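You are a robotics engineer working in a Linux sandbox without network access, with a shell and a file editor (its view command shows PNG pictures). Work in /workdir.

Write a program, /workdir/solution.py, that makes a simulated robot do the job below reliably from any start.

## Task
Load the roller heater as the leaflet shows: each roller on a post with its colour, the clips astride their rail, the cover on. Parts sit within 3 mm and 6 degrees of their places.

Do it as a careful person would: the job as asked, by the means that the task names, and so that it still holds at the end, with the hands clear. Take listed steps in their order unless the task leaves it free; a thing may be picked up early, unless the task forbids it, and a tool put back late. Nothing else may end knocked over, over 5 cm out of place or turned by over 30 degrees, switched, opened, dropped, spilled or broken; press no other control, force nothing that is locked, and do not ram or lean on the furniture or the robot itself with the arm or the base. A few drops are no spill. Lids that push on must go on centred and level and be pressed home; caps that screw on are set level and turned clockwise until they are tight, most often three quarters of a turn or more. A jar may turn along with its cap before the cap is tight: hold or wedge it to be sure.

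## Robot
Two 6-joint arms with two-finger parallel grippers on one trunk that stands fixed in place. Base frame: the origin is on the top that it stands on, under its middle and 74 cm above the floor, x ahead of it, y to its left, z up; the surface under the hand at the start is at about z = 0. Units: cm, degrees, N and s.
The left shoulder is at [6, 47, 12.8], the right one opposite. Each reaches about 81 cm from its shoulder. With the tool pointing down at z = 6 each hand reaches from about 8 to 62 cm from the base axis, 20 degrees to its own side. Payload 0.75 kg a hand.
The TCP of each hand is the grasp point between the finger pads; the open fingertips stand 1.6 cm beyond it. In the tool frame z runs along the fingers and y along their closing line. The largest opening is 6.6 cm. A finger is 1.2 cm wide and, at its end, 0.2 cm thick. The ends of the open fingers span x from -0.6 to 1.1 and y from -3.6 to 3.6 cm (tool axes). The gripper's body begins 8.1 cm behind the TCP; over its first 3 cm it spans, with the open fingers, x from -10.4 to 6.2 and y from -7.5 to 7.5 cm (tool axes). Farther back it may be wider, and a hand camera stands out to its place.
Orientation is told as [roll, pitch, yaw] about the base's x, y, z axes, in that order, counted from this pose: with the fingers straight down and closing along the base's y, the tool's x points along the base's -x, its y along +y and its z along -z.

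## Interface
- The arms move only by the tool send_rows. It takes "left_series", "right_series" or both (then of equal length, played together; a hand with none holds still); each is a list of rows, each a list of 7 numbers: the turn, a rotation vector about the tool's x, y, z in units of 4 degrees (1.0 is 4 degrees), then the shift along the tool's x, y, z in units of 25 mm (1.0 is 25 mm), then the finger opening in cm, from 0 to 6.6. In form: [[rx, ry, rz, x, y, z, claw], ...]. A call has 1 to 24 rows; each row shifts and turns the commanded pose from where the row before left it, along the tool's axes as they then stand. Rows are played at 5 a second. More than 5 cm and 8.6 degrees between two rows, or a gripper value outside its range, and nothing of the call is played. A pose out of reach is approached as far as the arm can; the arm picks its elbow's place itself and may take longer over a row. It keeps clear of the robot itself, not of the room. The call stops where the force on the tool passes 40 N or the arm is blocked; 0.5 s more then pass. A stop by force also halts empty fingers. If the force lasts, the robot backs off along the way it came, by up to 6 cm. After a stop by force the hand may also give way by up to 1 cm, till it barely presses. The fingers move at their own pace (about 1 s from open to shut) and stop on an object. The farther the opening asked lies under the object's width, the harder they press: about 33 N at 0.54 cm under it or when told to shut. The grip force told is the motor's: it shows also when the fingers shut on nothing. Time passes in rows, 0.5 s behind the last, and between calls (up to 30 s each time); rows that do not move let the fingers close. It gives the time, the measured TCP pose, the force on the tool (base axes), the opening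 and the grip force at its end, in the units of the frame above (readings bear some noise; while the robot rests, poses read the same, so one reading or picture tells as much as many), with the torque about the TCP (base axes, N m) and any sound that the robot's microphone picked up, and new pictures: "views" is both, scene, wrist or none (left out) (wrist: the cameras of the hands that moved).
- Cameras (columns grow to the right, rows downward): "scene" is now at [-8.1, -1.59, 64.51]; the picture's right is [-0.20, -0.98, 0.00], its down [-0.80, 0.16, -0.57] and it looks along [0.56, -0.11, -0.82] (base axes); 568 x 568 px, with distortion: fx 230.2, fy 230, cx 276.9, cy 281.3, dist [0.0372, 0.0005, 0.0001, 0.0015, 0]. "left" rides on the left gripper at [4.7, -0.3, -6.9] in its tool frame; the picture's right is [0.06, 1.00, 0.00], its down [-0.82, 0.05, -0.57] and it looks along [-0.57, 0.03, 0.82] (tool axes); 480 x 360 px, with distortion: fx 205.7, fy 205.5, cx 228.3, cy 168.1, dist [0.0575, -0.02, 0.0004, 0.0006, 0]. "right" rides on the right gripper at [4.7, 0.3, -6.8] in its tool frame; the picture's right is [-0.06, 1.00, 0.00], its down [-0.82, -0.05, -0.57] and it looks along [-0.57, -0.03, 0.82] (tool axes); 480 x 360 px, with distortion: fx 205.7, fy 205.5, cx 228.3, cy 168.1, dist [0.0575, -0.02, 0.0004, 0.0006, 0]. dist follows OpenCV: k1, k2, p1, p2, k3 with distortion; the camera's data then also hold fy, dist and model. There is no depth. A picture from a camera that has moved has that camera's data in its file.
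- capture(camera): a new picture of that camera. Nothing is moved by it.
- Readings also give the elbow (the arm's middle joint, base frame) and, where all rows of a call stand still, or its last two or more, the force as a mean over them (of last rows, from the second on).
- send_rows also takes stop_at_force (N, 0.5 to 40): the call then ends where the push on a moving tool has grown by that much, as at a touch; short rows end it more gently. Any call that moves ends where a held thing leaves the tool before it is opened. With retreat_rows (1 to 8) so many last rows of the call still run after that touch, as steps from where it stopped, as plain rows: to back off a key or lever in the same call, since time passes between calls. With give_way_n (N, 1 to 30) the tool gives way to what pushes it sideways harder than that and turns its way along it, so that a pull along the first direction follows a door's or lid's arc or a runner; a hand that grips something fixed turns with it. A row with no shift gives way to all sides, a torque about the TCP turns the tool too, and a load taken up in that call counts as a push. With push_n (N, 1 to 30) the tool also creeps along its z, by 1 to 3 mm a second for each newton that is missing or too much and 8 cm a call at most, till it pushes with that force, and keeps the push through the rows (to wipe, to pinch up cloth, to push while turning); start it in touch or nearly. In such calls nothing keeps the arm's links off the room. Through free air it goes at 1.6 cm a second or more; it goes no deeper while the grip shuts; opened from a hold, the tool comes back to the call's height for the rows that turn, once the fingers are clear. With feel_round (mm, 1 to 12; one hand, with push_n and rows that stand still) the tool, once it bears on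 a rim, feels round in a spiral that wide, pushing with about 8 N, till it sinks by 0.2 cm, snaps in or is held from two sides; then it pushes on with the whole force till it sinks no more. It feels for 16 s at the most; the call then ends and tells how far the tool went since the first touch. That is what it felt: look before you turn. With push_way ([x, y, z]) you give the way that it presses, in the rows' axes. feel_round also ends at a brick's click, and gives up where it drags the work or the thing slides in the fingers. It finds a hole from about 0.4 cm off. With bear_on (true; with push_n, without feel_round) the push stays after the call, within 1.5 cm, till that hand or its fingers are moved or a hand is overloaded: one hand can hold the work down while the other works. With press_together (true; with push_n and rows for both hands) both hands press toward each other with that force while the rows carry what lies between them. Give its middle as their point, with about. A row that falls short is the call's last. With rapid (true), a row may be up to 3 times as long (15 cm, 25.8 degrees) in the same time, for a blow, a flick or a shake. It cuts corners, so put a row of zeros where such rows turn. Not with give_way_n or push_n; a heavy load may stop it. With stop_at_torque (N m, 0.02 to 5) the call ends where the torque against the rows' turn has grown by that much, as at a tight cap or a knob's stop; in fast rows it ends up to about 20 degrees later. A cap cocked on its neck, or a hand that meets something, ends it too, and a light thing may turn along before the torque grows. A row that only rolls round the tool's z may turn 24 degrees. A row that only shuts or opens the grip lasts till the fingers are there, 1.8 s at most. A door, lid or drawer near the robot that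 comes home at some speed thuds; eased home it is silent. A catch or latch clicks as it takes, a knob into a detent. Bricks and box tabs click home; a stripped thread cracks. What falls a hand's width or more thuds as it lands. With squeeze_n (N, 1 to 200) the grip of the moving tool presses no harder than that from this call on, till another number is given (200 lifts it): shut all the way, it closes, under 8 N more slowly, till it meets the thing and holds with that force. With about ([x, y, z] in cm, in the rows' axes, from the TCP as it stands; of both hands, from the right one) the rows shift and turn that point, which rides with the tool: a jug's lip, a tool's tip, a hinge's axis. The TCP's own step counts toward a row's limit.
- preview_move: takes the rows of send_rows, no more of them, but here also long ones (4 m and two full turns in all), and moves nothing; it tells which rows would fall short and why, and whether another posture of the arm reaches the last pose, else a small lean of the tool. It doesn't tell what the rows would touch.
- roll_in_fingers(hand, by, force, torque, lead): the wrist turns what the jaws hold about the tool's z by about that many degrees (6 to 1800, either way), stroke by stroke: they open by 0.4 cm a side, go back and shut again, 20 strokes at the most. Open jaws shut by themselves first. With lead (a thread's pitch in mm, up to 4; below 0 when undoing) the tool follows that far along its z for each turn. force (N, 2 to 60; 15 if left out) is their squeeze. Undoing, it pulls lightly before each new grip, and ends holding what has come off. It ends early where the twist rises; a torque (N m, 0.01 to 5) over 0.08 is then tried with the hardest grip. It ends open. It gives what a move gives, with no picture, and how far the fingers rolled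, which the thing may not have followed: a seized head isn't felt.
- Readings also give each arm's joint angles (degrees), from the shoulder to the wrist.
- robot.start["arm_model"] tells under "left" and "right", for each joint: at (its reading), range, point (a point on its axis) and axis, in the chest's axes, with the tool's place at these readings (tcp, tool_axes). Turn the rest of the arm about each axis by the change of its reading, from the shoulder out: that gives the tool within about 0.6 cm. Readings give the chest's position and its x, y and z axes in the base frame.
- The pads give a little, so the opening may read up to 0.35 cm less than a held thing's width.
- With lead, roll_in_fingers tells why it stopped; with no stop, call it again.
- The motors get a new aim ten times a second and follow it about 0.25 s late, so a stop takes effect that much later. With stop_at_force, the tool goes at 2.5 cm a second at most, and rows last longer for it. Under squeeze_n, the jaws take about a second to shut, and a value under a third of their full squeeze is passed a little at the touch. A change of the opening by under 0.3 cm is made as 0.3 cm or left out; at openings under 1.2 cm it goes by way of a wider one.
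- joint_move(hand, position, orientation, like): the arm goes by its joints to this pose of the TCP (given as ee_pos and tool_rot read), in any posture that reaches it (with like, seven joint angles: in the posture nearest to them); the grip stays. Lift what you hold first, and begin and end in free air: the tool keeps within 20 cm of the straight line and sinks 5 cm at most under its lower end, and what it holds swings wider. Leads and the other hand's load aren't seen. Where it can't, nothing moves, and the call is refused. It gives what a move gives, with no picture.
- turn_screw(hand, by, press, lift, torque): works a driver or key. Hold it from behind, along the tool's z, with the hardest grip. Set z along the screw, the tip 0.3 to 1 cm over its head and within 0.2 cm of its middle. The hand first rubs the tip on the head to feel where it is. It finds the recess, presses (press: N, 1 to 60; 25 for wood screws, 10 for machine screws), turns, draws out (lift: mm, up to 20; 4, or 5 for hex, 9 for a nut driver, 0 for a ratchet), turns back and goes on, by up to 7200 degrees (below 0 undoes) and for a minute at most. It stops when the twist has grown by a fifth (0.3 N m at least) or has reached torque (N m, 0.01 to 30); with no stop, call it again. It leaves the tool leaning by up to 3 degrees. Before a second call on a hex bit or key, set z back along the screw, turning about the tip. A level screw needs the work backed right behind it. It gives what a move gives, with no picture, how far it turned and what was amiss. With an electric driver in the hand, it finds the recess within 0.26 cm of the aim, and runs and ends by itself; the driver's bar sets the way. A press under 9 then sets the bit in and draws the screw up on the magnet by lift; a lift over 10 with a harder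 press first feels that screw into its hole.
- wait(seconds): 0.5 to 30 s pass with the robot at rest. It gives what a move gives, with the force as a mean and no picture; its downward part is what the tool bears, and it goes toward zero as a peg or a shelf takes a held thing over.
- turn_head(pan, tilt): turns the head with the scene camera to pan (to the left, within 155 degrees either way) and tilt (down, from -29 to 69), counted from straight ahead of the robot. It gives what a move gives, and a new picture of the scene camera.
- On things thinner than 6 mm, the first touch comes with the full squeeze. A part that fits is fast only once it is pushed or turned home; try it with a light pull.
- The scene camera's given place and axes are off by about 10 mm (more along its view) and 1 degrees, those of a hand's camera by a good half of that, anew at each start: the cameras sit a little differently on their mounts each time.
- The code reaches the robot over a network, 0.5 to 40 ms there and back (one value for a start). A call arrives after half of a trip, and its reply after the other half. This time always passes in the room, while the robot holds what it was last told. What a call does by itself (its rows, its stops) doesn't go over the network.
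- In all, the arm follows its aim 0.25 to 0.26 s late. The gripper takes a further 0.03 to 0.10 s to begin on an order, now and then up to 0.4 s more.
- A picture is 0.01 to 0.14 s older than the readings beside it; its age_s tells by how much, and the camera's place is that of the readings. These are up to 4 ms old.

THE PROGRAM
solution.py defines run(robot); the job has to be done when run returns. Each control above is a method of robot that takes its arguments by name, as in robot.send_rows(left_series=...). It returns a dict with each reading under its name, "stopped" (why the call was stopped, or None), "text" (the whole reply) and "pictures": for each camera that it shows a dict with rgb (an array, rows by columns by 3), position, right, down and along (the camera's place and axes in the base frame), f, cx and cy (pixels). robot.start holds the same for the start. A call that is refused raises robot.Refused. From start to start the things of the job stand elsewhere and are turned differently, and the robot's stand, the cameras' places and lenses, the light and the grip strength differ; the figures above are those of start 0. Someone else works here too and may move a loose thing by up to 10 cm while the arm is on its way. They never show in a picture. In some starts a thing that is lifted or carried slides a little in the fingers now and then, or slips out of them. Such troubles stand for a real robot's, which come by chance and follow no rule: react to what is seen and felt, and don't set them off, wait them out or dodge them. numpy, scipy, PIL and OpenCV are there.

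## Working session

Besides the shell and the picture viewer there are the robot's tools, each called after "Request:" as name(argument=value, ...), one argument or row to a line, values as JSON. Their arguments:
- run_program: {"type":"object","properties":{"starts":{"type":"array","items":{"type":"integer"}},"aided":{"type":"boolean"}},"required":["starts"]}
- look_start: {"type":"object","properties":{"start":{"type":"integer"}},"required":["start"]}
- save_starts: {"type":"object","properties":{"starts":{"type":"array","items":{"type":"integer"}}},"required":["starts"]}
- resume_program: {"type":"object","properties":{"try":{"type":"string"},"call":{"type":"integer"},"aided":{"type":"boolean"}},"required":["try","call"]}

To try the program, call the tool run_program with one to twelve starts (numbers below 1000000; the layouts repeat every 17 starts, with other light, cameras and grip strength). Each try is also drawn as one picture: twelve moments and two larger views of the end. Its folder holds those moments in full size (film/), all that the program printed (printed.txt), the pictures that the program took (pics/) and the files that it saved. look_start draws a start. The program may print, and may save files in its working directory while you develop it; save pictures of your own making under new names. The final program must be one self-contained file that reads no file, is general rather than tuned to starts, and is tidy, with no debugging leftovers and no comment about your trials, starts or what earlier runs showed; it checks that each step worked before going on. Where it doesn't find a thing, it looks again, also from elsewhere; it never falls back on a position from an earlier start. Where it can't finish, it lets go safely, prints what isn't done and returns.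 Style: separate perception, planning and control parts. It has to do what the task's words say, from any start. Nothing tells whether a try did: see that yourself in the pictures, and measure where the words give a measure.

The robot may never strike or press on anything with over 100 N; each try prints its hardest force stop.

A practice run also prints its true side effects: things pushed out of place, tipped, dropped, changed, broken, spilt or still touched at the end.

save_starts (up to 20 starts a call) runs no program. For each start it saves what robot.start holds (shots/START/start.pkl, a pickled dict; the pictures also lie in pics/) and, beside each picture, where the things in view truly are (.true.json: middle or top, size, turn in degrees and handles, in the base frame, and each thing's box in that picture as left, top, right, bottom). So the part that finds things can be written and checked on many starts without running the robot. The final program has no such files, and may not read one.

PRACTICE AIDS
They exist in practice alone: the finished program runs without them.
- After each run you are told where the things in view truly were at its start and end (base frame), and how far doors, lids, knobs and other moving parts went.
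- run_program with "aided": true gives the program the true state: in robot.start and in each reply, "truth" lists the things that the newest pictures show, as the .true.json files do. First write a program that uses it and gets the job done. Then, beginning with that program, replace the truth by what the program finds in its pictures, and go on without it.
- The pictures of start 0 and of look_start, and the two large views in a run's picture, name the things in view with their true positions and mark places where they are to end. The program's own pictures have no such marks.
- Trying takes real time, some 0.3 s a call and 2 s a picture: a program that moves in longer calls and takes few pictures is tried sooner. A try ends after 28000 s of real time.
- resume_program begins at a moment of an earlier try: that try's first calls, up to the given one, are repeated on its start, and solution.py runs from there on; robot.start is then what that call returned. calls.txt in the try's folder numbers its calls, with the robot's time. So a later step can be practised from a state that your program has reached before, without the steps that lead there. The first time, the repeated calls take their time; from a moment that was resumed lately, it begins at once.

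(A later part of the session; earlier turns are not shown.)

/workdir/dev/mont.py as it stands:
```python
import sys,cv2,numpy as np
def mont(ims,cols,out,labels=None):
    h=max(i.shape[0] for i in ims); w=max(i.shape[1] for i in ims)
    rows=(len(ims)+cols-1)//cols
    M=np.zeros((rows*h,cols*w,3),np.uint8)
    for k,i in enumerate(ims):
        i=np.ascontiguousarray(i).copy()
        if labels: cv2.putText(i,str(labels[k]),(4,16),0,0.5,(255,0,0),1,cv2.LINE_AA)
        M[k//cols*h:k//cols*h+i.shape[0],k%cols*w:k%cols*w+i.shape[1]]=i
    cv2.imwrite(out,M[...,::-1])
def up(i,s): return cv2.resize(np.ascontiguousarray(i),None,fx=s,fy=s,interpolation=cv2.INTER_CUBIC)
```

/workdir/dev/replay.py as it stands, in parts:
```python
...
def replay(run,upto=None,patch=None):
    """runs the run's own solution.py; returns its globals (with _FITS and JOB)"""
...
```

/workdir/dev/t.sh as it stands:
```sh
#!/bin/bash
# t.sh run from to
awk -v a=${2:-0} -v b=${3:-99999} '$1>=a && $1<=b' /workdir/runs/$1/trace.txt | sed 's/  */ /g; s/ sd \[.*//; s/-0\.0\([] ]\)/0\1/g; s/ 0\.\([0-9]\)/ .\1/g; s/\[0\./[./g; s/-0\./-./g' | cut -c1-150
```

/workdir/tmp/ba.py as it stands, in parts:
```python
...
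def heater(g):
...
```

```bash
cd /workdir && dev/t.sh 033_start81 469 503 | grep go; echo; dev/t.sh 033_start81 583 601 | grep go;  echo; dev/t.sh 033_start81 632 651 | grep go; echo;  dev/t.sh 033_start81 733 750 | grep go; echo; dev/t.sh 033_start81 783 808 | grep go
```

```text
 469 go r [26.85 9.88 7.92] miss [.2 -.1 0] [.02 .10 .10] b0.3 L[-.03 .05 -.09] F [-4 -14 -2] w 1.68
 470 go r [26.90 10.04 7.87] miss [-.1 .1 .1] [-.03 -.06 .06] b0.2 L[.02 -.08 .17] F [0 -4 1] w 1.68
 471 go r [26.80 10.12 7.79] miss [-.4 .1 -.2] [.07 -.14 -.28] b0.2 L[.06 -.06 -.16] F [-0 -3 2] w 1.68
 472 go r [26.76 10.05 7.69] miss [0 -.2 -.1] [.11 -.07 .10] b0.2 L[.03 -.10 -.08] F [3 8 2] w 1.68
 473 go r [26.82 9.89 7.58] miss [.3 0 .1] [.05 .09 .11] b0.2 L[.06 .05 .15] F [4 12 3] w 1.68
 474 go r [26.86 10.00 7.60] miss [-.1 .1 0] [.01 -.02 -.02] b0.2 L[.04 .15 .06] F [2 8 4] w 1.68
 475 go r [26.88 10.03 7.43] miss [-.3 -.1 0] [-.01 -.05 -.18] b0.2 L[-.07 -.03 -.10] F [-6 -18 -3] w 1.68
 476 go r [26.98 9.97 7.11] miss [-.1 .1 -.1] [-.11 .01 -.03] b0.3 L[-.11 .06 -.17] F [-5 -17 -3] w 1.68
 477 go r [26.88 10.03 6.96] miss [0 .1 -.1] [-.01 -.05 -.10] b0.4 L[.01 -.25 -.14] F [-6 -22 -2] w 1.68
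 478 go r [26.90 10.09 6.93] miss [-.4 .3 -.1] [-.03 -.11 -.21] b0.4 P0.6 L[.06 .05 .04] F [3 13 14] w 1.68
 479 go r [26.93 10.07 6.93] miss [-.4 .2 .1] [-.06 -.09 -.25] b0.4 P1.8 L[.00 .07 .15] F [-0 -1 5] w 1.68
 480 go r [26.93 10.06 6.93] miss [-.3 .1 .1] [-.06 -.08 -.25] b0.4 P3.1 L[-.02 -.05 .08] F [-2 -12 2] w 1.68
 481 go r [26.92 10.05 6.93] miss [-.3 .1 .1] [-.05 -.07 -.25] b0.4 P4.5 L[-.02 -.20 .04] F [1 -1 6] w 1.68
 482 go r [26.92 10.04 6.92] miss [-.3 .1 .1] [-.05 -.06 -.24] b0.4 P5.9 L[-.02 -.14 .04] F [4 11 12] w 1.68
 483 go r [26.91 10.03 6.92] miss [-.3 .1 0] [-.04 -.05 -.25] b0.4 P7.3 L[-.03 -.06 -.07] F [3 8 12] w 1.68
 484 go r [26.78 9.87 6.68] miss [.2 -.1 0] [.09 .11 -.01] b0.4 P8.7 L[.03 .15 -.02] F [2 3 10] w 1.68
 485 go r [26.76 9.85 6.66] miss [.4 -.1 -.1] [.11 .13 -.23] b0.4 P8.7 L[.07 -.34 -.11] F [-4 -15 9] w 1.68
 486 go r [26.74 9.86 6.57] miss [.3 -.2 -.1] [.13 .12 -.16] b0.4 P10.0 L[.02 -.11 -.23] F [3 10 19] w 1.68
 487 go r [26.77 9.84 6.32] miss [.1 -.1 .3] [.10 .14 .07] b0.4 P10.9 L[.07 .50 .47] F [2 9 19] w 1.68
 488 go r [26.76 9.86 6.09] miss [.1 -.1 .3] [.11 .12 -.02] b0.4 P10.5 L[.09 .31 .42] F [-6 -15 11] w 1.68
 489 go r [26.83 9.94 5.80] miss [.2 0 .1] [.04 .04 .04] b0.4 P10.6 L[.07 -.13 .13] F [-7 -18 10] w 1.68
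 490 go r [26.83 9.94 5.70] miss [.1 -.2 -.2] [.04 .04 -.15] b0.4 P10.4 L[-.07 -.14 -.41] F [-4 -10 12] w 1.68
 491 go r [26.83 9.94 5.65] miss [.1 .0 .2] [.04 .04 -.20] b0.4 P11.3 L[.06 -.14 .24] F [2 8 21] w 1.68
 492 go r [26.84 9.98 5.67] miss [-.1 .0 .2] [.03 .00 -.23] b0.4 P12.4 L[.04 -.09 .19] F [1 3 19] w 1.68
 493 go r [26.85 10.00 5.65] miss [-.2 .1 .2] [.02 -.02 -.22] b0.4 P13.7 L[.05 -.01 .25] F [3 10 21] w 1.68
 494 go r [26.85 10.00 5.66] miss [-.2 0 .0] [.02 -.02 -.22] b0.4 P14.9 L[-.00 .11 .03] F [2 16 23] w 1.68
 495 go r [26.85 10.00 5.65] miss [-.2 0 .0] [.02 -.02 -.21] b0.4 P16.1 L[-.00 .12 .03] F [1 3 19] w 1.68
 496 go r [26.84 9.99 5.65] miss [-.2 -.1 -.1] [.03 -.01 -.21] b0.4 P17.3 L[-.03 -.01 -.15] F [-1 -2 17] w 1.68
 497 go r [26.85 9.99 5.65] miss [-.2 -.1 .0] [.02 -.01 -.21] b0.4 P18.5 L[-.02 -.05 -.04] F [0 -1 17] w 1.68
 498 go r [26.85 9.99 5.66] miss [-.1 .0 .1] [.02 -.01 -.22] b0.4 P19.7 L[.02 -.09 .06] F [1 -3 18] w 1.68
 499 go r [26.84 9.99 5.66] miss [-.1 .0 .1] [.03 -.01 -.22] b0.4 P21.0 L[.03 -.08 .08] F [6 16 26] w 1.68
 503 go r [27.24 10.55 16.39] miss [-2.3 .6 .1] [-.07 -.13 -1.89] b0.0 F [-4 -14 -7] w 2.38

 583 go l [25.37 9.10 7.51] miss [.1 .1 .1] [.02 .05 -.00] b0.2 L[-.07 -.01 -.02] F [-3 7 -1] w 1.58
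 584 go l [25.31 9.18 7.14] miss [-.2 0 -.3] [.08 -.03 .02] b0.2 L[-.11 .03 -.43] F [-4 7 0] w 1.58
 585 go l [25.40 9.16 7.02] miss [-.2 -.1 -.2] [-.01 -.01 .12] b0.2 L[.02 -.07 -.18] F [-4 6 0] w 1.58
 586 go l [25.43 9.10 7.02] miss [.4 .0 .2] [-.04 .05 -.24] b0.1 L[.12 -.11 .40] F [-7 10 4] w 1.58
 587 go l [25.41 9.11 6.96] miss [.3 0 -.3] [-.03 .03 -.20] b0.1 P2.7 L[.10 .00 -.12] F [4 -6 17] w 1.58
 588 go l [25.38 9.14 6.92] miss [.3 .1 -.2] [.00 .01 -.21] b0.1 P5.0 L[.00 .17 -.17] F [3 -6 16] w 1.58
 589 go l [25.39 9.14 6.91] miss [.3 .4 .4] [-.00 .01 -.24] b0.1 P7.3 L[-.11 .13 .24] F [-3 5 10] w 1.58
 590 go l [25.38 9.14 6.82] miss [-.2 .1 .2] [.01 .01 -.16] b0.1 P9.9 L[-.11 -.39 -.07] F [-5 8 10] w 1.58
 591 go l [25.35 9.18 6.62] miss [.0 -.1 -.2] [.04 -.04 -.05] b0.1 P11.7 L[.04 .07 -.18] F [2 -6 18] w 1.58
 592 go l [25.40 9.15 6.51] miss [.3 .1 .1] [-.02 -.00 -.14] b0.1 P12.3 L[.05 .13 .23] F [1 -3 18] w 1.58
 593 go l [25.41 9.16 6.41] miss [.2 .0 .1] [-.02 -.01 -.06] b0.1 P13.9 L[.10 .17 .31] F [-3 4 14] w 1.58
 594 go l [25.38 9.17 6.13] miss [-.3 -.1 .1] [.01 -.02 .03] b0.1 P14.5 L[-.03 -.24 .01] F [-5 9 11] w 1.58
 595 go l [25.40 9.21 5.85] miss [-.1 .1 .1] [-.01 -.06 .03] b0.1 P14.2 L[-.04 .07 -.01] F [2 -6 19] w 1.58
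 596 go l [25.37 9.23 5.75] miss [.2 .2 -.1] [.01 -.08 -.15] b0.1 P13.8 L[-.01 .32 -.13] F [0 1 21] w 1.58
 597 go l [25.40 9.23 5.74] miss [.1 0 -.3] [-.01 -.08 -.24] b0.1 P15.5 L[.10 .03 -.16] F [-7 15 17] w 1.58
 598 go l [25.41 9.22 5.74] miss [.1 0 -.2] [-.02 -.07 -.25] b0.1 P18.2 L[.11 -.01 -.05] F [-5 12 21] w 1.58
 599 go l [25.45 9.23 5.75] miss [0 .2 -.1] [-.06 -.08 -.26] b0.1 P21.1 L[.04 -.08 -.12] F [-4 7 26] w 1.58
 600 go l [25.46 9.24 5.75] miss [.0 .3 .0] [-.08 -.09 -.25] b0.1 P23.9 L[.04 .01 -.04] F [2 -1 36] w 1.58
 601 go l [25.37 8.95 9.79] miss [-.1 -.1 -.1] [.01 .01 .03] b0 F [1 -3 -1] w 1.58

 632 go l [25.40 9.36 7.18] miss [-.2 .1 0] [-.01 .06 .24] b0.3 L[-.12 .01 -.18] F [-2 6 -1] w 1.61
 633 go l [25.36 9.36 7.15] miss [.2 .2 0] [.04 .07 -.14] b0.1 L[-.15 -.01 -.19] F [-3 6 -0] w 1.61
 634 go l [25.41 9.49 6.98] miss [-.2 0 .0] [-.01 -.06 .03] b0.2 L[.02 -.06 .01] F [-5 8 -1] w 1.61
 635 go l [25.45 9.46 6.98] miss [.1 .0 -.1] [-.05 -.04 -.25] b0.1 L[.10 -.10 .02] F [-1 3 8] w 1.61
 636 go l [25.46 9.41 6.96] miss [.3 .1 -.1] [-.07 .01 -.23] b0.1 P2.8 L[.10 -.06 .04] F [2 -1 13] w 1.63
 637 go l [25.44 9.42 6.96] miss [.3 .1 .0] [-.05 .00 -.25] b0.1 P5.4 L[.09 -.02 .13] F [3 -2 16] w 1.63
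 638 go l [25.41 9.46 6.85] miss [.2 .1 .0] [-.01 -.03 -.14] b0.1 P8.3 L[.02 .18 .03] F [3 -6 19] w 1.63
 639 go l [25.41 9.46 6.77] miss [.2 .2 -.1] [-.01 -.03 -.17] b0.1 P9.8 L[.00 .11 -.09] F [-4 9 11] w 1.63
 640 go l [25.41 9.43 6.60] miss [.0 .1 -.1] [-.01 -.01 -.08] b0.1 P11.7 L[-.02 -.00 -.10] F [-4 10 12] w 1.63
 641 go l [25.39 9.42 6.45] miss [0 .0 0] [.01 .00 -.09] b0.1 P12.6 L[-.03 -.07 -.10] F [-1 6 15] w 1.63
 642 go l [25.38 9.46 6.24] miss [0 0 .1] [.02 -.04 -.04] b0.1 P13.6 L[-.00 .01 .06] F [-1 0 14] w 1.63
 643 go l [25.40 9.42 5.97] miss [0 -.1 .1] [-.00 .00 .02] b0.1 P14.1 L[.07 -.09 .22] F [-0 2 17] w 1.63
 644 go l [25.40 9.44 5.73] miss [-.1 .0 .0] [-.00 -.01 -.01] b0.1 P13.9 L[-.04 -.08 -.07] F [2 -2 17] w 1.63
 645 go l [25.39 9.44 5.65] miss [.1 .2 .0] [.01 -.01 -.17] b0.1 P14.0 L[-.08 .11 -.13] F [3 -7 24] w 1.63
 646 go l [25.38 9.42 5.64] miss [.2 .3 .1] [.02 .00 -.23] b0.1 P15.9 L[-.10 .11 -.04] F [-0 -0 21] w 1.63
 647 go l [25.37 9.41 5.64] miss [.3 .2 .1] [.03 .02 -.23] b0.1 P18.4 L[-.08 .14 .02] F [-3 3 22] w 1.63
 648 go l [25.36 9.40 5.63] miss [.3 .0 .3] [.04 .02 -.22] b0.1 P21.0 L[.01 .04 .39] F [-4 5 21] w 1.63
 649 go l [25.34 9.39 5.62] miss [.2 .0 .0] [.05 .03 -.21] b0.1 P23.5 L[-.06 -.02 -.02] F [-5 7 23] w 1.61
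 650 go l [25.34 9.39 5.61] miss [.2 .1 .1] [.06 .03 -.20] b0.1 P25.9 L[-.07 -.00 .07] F [-4 1 26] w 1.61
 651 go l [25.28 9.12 9.77] miss [.1 0 .2] [.03 .03 .01] b0.0 F [-0 -2 -4] w 1.61

 733 go l [25.57 9.80 7.21] miss [-.2 .1 .1] [-.06 -.10 -.02] b0.1 L[.06 -.02 .05] F [-3 6 1] w 1.61
 734 go l [25.58 9.81 6.95] miss [-.3 .1 0] [-.08 -.11 .00] b0.1 L[.04 -.03 -.08] F [-1 5 5] w 1.61
 735 go l [25.62 9.79 6.95] miss [.1 .3 -.1] [-.11 -.10 -.25] b0.1 P0.0 L[.08 .04 -.12] F [-0 6 12] w 1.61
 736 go l [25.61 9.78 6.96] miss [.2 .2 .2] [-.11 -.08 -.25] b0.1 P2.8 L[.16 -.03 .32] F [-3 8 9] w 1.61
 737 go l [25.61 9.78 6.95] miss [.1 .2 .1] [-.10 -.08 -.24] b0.1 P5.6 L[.15 -.01 .21] F [0 7 13] w 1.61
 738 go l [25.57 9.75 6.77] miss [.1 .1 -.1] [-.06 -.05 -.07] b0.1 P8.3 L[.10 .10 -.00] F [4 0 16] w 1.61
 739 go l [25.57 9.74 6.76] miss [.3 .3 -.1] [-.07 -.04 -.24] b0.1 P9.1 L[.07 .17 -.05] F [-0 5 16] w 1.61
 740 go l [25.51 9.72 6.53] miss [-.2 0 .1] [-.00 -.02 -.03] b0.1 P11.8 L[-.02 -.18 -.03] F [-4 11 11] w 1.61
 741 go l [25.49 9.72 6.43] miss [0 .0 .1] [.01 -.03 -.14] b0.1 P12.1 L[-.01 -.13 .01] F [4 -1 19] w 1.61
 742 go l [25.47 9.75 6.13] miss [0 0 .1] [.03 -.05 .05] b0.1 P13.7 L[.01 .18 .08] F [4 -4 18] w 1.61
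 743 go l [25.48 9.74 5.81] miss [-.1 0 0] [.03 -.04 .06] b0.1 P13.1 L[-.02 .10 -.02] F [-3 8 13] w 1.61
 744 go l [25.52 9.72 5.81] miss [.2 .1 .0] [-.01 -.02 -.25] b0.1 P12.4 L[.02 .01 .01] F [-5 12 16] w 1.61
 745 go l [25.53 9.71 5.80] miss [.1 .2 -.1] [-.02 -.01 -.24] b0.1 P15.3 L[-.03 -.08 -.18] F [-4 9 18] w 1.61
 746 go l [25.51 9.69 5.79] miss [.2 .2 .0] [-.01 .01 -.24] b0.1 P18.0 L[-.04 .05 -.07] F [2 -3 27] w 1.61
 747 go l [25.49 9.67 5.77] miss [.2 .2 .3] [.01 .03 -.23] b0.1 P20.7 L[-.07 .04 .21] F [-4 6 23] w 1.61
 748 go l [25.48 9.66 5.77] miss [.3 .1 .3] [.03 .04 -.22] b0.1 P23.3 L[-.02 .03 .33] F [-4 5 25] w 1.61
 749 go l [25.48 9.66 5.77] miss [.3 .1 .0] [.03 .03 -.22] b0.1 P25.7 L[-.02 .05 .01] F [-1 1 29] w 1.61
 750 go l [25.46 9.55 9.87] miss [0 .0 0] [.01 .01 .03] b0.0 F [2 -2 0] w 1.61

 783 go r [23.93 6.96 7.07] miss [.4 -.3 .0] [.04 .07 .30] b0.3 L[-.07 -.20 -.11] F [-5 -16 -3] w 1.66
 784 go r [24.06 7.15 7.02] miss [-.4 .0 0] [-.08 -.11 -.20] b0.1 L[-.09 -.12 -.12] F [2 5 5] w 1.66
 785 go r [24.05 7.15 6.99] miss [-.4 .3 -.1] [-.08 -.12 -.21] b0.1 P1.3 L[.01 .00 -.02] F [1 1 5] w 1.66
 786 go r [24.05 7.16 7.00] miss [-.5 .2 .3] [-.07 -.12 -.26] b0.1 P2.8 L[.02 -.06 .37] F [-0 -5 2] w 1.66
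 787 go r [24.04 7.14 6.99] miss [-.3 .2 -.1] [-.07 -.10 -.24] b0.1 P4.5 L[.01 -.10 -.04] F [4 14 13] w 1.66
 788 go r [24.03 7.13 6.99] miss [-.4 .1 .0] [-.06 -.10 -.25] b0.1 P6.1 L[-.02 -.04 -.00] F [2 2 7] w 1.66
 789 go r [23.99 7.07 6.97] miss [-.4 .0 0] [-.02 -.04 -.23] b0.1 P7.8 L[-.05 .16 -.08] F [2 5 11] w 1.66
 790 go r [23.94 6.98 6.96] miss [-.1 -.1 0] [.04 .05 -.23] b0.1 P9.3 L[-.02 .02 -.07] F [-1 -3 10] w 1.66
 791 go r [23.92 6.98 6.96] miss [.0 -.1 0] [.05 .06 -.25] b0.1 P10.9 L[-.02 -.12 -.10] F [-0 -6 11] w 1.66
 792 go r [23.93 6.97 6.95] miss [.1 .1 .3] [.05 .07 -.24] b0.1 P12.5 L[.11 -.10 .45] F [1 1 18] w 1.66
 793 go r [23.89 6.98 6.81] miss [.0 .1 -.3] [.08 .05 -.11] b0.1 P14.1 L[.09 .24 -.16] F [1 8 19] w 1.63
 794 go r [23.90 6.98 6.81] miss [0 .1 -.2] [.08 .06 -.24] b0.1 P14.9 L[.08 .06 -.09] F [-5 -17 14] w 1.63
 795 go r [23.89 6.98 6.80] miss [0 .0 .0] [.08 .06 -.24] b0.1 P16.5 L[.07 .07 .07] F [-1 -1 19] w 1.63
 796 go r [23.88 6.95 6.68] miss [0 -.1 .1] [.09 .09 -.13] b0.1 P18.1 L[.02 .23 .10] F [-2 -1 18] w 1.63
 797 go r [23.87 6.90 6.17] miss [.4 -.2 .0] [.10 .14 .26] b0.1 P19.0 L[.04 .18 .07] F [-3 -13 15] w 1.63
 798 go r [23.86 6.92 5.89] miss [.4 -.2 0] [.11 .11 .03] b0.1 P17.3 L[.04 -.27 -.06] F [-3 -6 19] w 1.63
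 799 go r [23.89 6.95 5.67] miss [.1 -.1 -.1] [.09 .09 -.04] b0.1 P17.0 L[.04 .25 -.04] F [1 6 23] w 1.63
 800 go r [23.89 6.93 5.60] miss [.1 -.1 .2] [.08 .10 -.15] b0.1 P17.3 L[.05 .16 .27] F [-2 -3 20] w 1.63
 801 go r [23.89 6.97 5.29] miss [.3 -.1 .2] [.08 .07 .16] b0.1 P18.3 L[.07 .05 .23] F [-4 -16 14] w 1.63
 802 go r [23.90 7.00 5.21] miss [.0 .1 -.3] [.07 .03 -.17] b0.1 P17.2 L[.07 .05 -.25] F [-1 4 22] w 1.63
 803 go r [23.91 6.98 5.02] miss [.1 -.2 .1] [.06 .06 -.07] b0.1 P18.4 L[-.01 .01 .11] F [-5 -17 15] w 1.63
 804 go r [23.91 6.98 5.02] miss [-.1 -.1 .2] [.06 .06 -.25] b0.1 P18.8 L[.00 -.01 .22] F [-3 -6 23] w 1.63
 805 go r [23.91 6.97 5.02] miss [0 -.1 .2] [.06 .06 -.25] b0.1 P20.5 L[.03 -.02 .18] F [0 7 29] w 1.63
 806 go r [23.93 6.97 5.02] miss [.0 .0 -.2] [.04 .06 -.25] b0.1 P22.2 L[.02 .01 -.21] F [-1 -2 25] w 1.63
 807 go r [23.93 6.98 5.01] miss [-.1 0 0] [.04 .06 -.24] b0.1 P23.9 L[.01 .18 -.01] F [1 10 34] w 1.63
 808 go r [24.09 7.20 9.21] miss [.1 .1 .1] [-.04 .02 .01] b0 F [3 12 -0] w 1.63
```

```bash
cd /workdir && cat dev/raw.py; CROP=150,120,330,300 python3 dev/raw.py 033_start81 3 577 604 654 704 753 811 864 938
```

```text
"""raw.py run scale call...: the raw pictures of these calls, turned upright; optional crop via env CROP=x0,y0,x1,y1"""
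import sys,os; sys.path.insert(0,'/workdir/dev')
import replay, numpy as np, cv2
from mont import mont
run=sys.argv[1]; s=float(sys.argv[2]); ks=list(map(int,sys.argv[3:])); st,C=replay.calls(run); ims=[]
for k in ks:
    for c,p in replay.withpics(run,k,C[k-1][2])['pictures'].items():
        im=p['rgb'] if c=='scene' else p['rgb'][::-1,::-1]
        if os.environ.get('CROP'): a=list(map(int,os.environ['CROP'].split(','))); im=im[a[1]:a[3],a[0]:a[2]]
        ims.append(cv2.resize((255*(im/255)**.8).astype(np.uint8),None,fx=s,fy=s,interpolation=cv2.INTER_CUBIC))
mont(ims,max(1,min(len(ims),1950//ims[0].shape[1])),'/workdir/tmp/a.png',ks)
```

View /workdir/tmp/a.png

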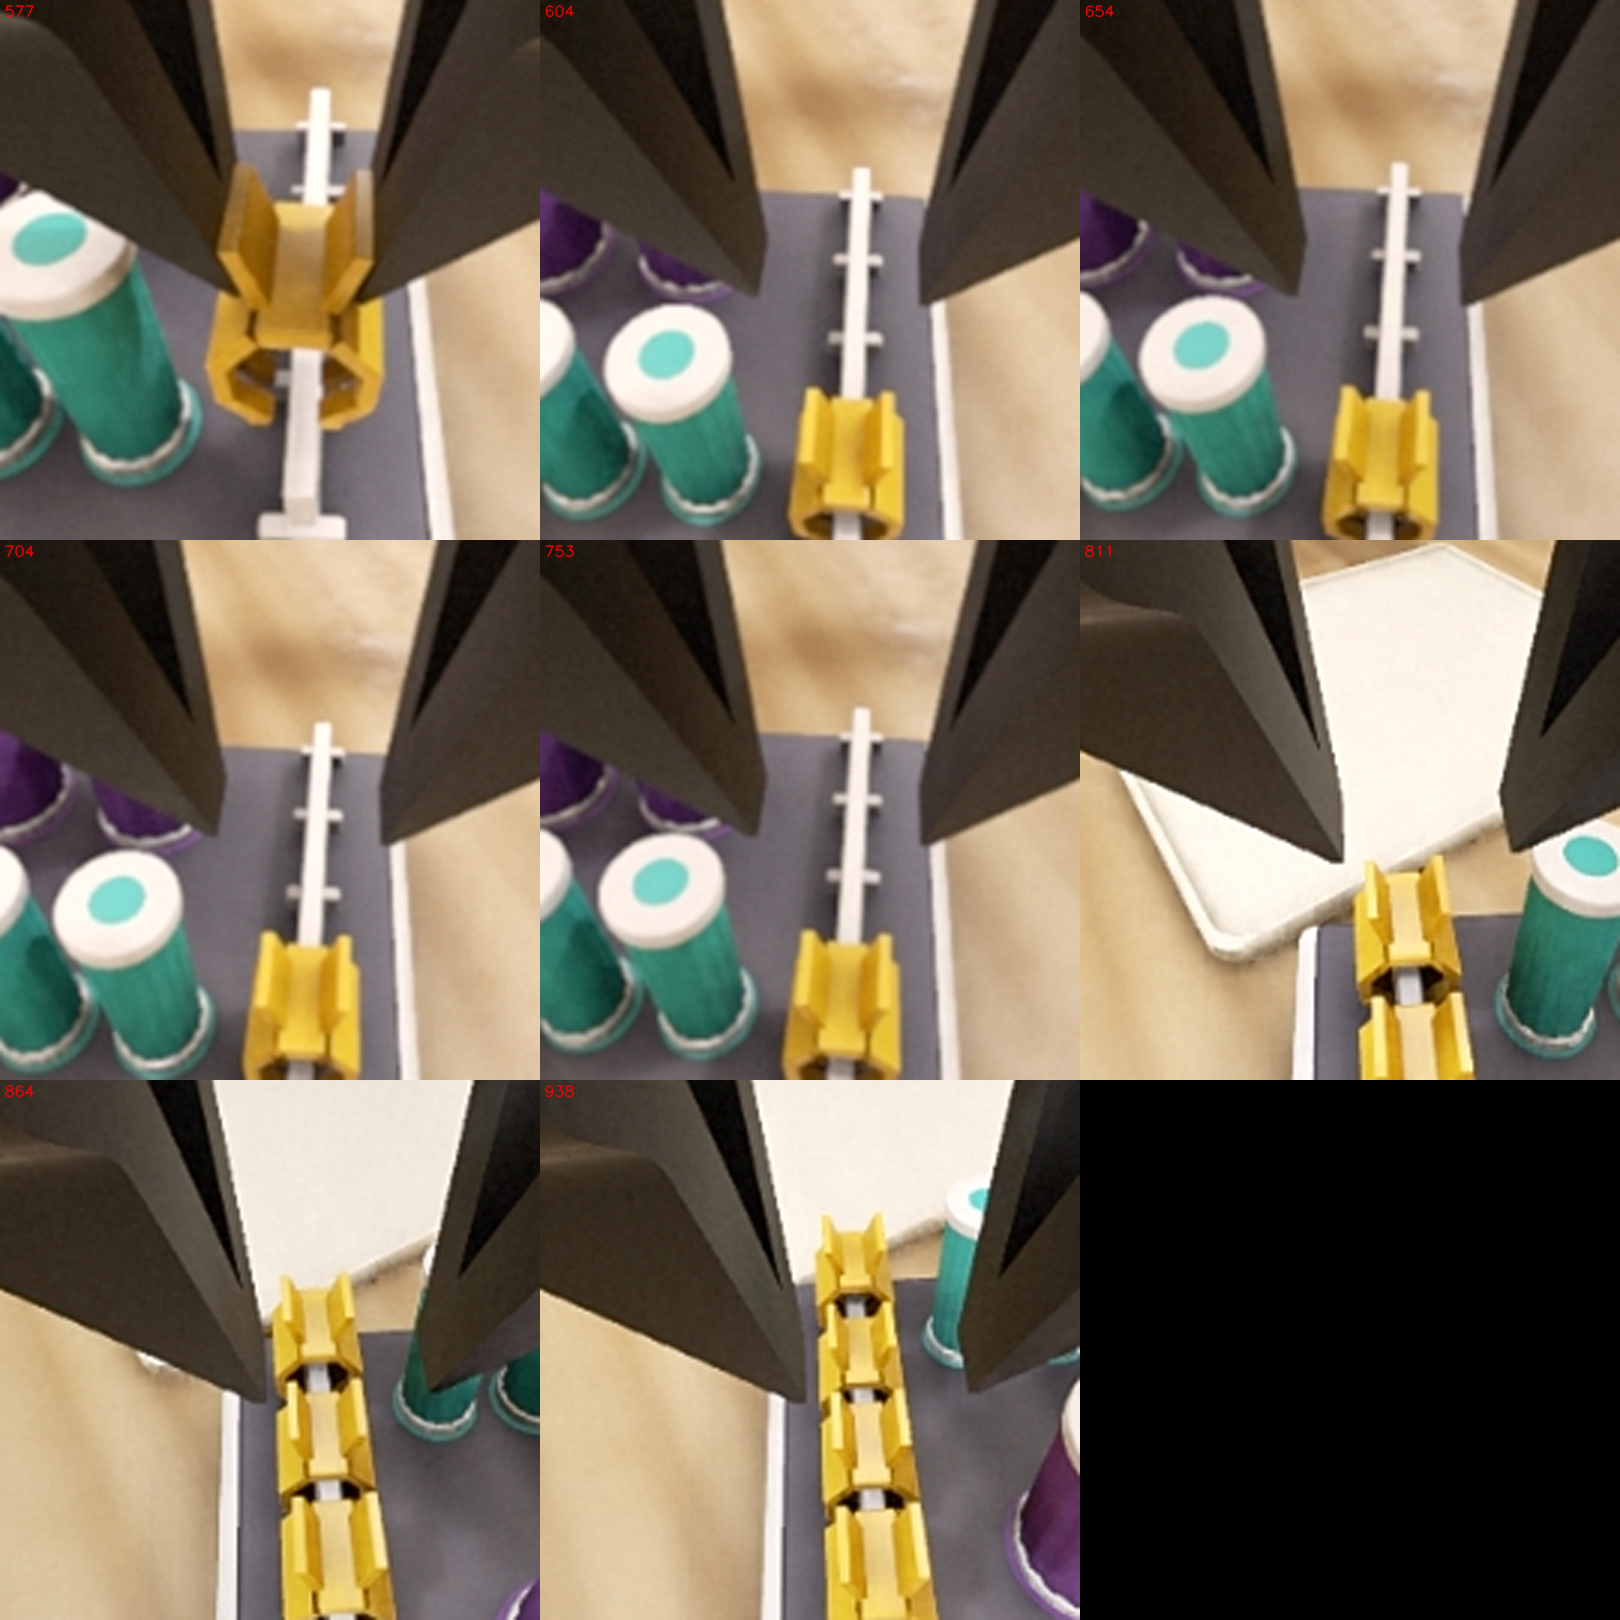

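```bash
cd /workdir && cat > tmp/h1.py <<'EOF'
import sys,pickle; sys.path.insert(0,'/workdir/dev')
import replay, numpy as np
run=sys.argv[1]; out=[]
def patch(G):
    def before(arm):
        job=G['JOB']; h=job.table.hold
        if h and h.kind is G['CLIP'] and job.unchecked:
            seat=job.table.heater@G['SLOTS'][job.unchecked.slot][1]
            out.append((len(G['_CALLS']),job.unchecked.slot,arm.hand,G['inverse'](job.table.heater)@arm.tool,h.grasp.tool,arm.width,max(arm.pushes)))
    G['_wrap'](G['Arm'],'relax',before=before)
replay.replay(run,None,patch)
pickle.dump(out,open(f'/workdir/tmp/h1_{run}.pkl','wb'))
EOF
time (for r in 81 77 82; do OMP_NUM_THREADS=1 python3 tmp/h1.py 033_start$r; done & for r in 68 76 78; do OMP_NUM_THREADS=1 python3 tmp/h1.py 033_start$r; done; wait)
```

```text
real	2m30.491s
user	4m25.154s
sys	0m3.628s
```

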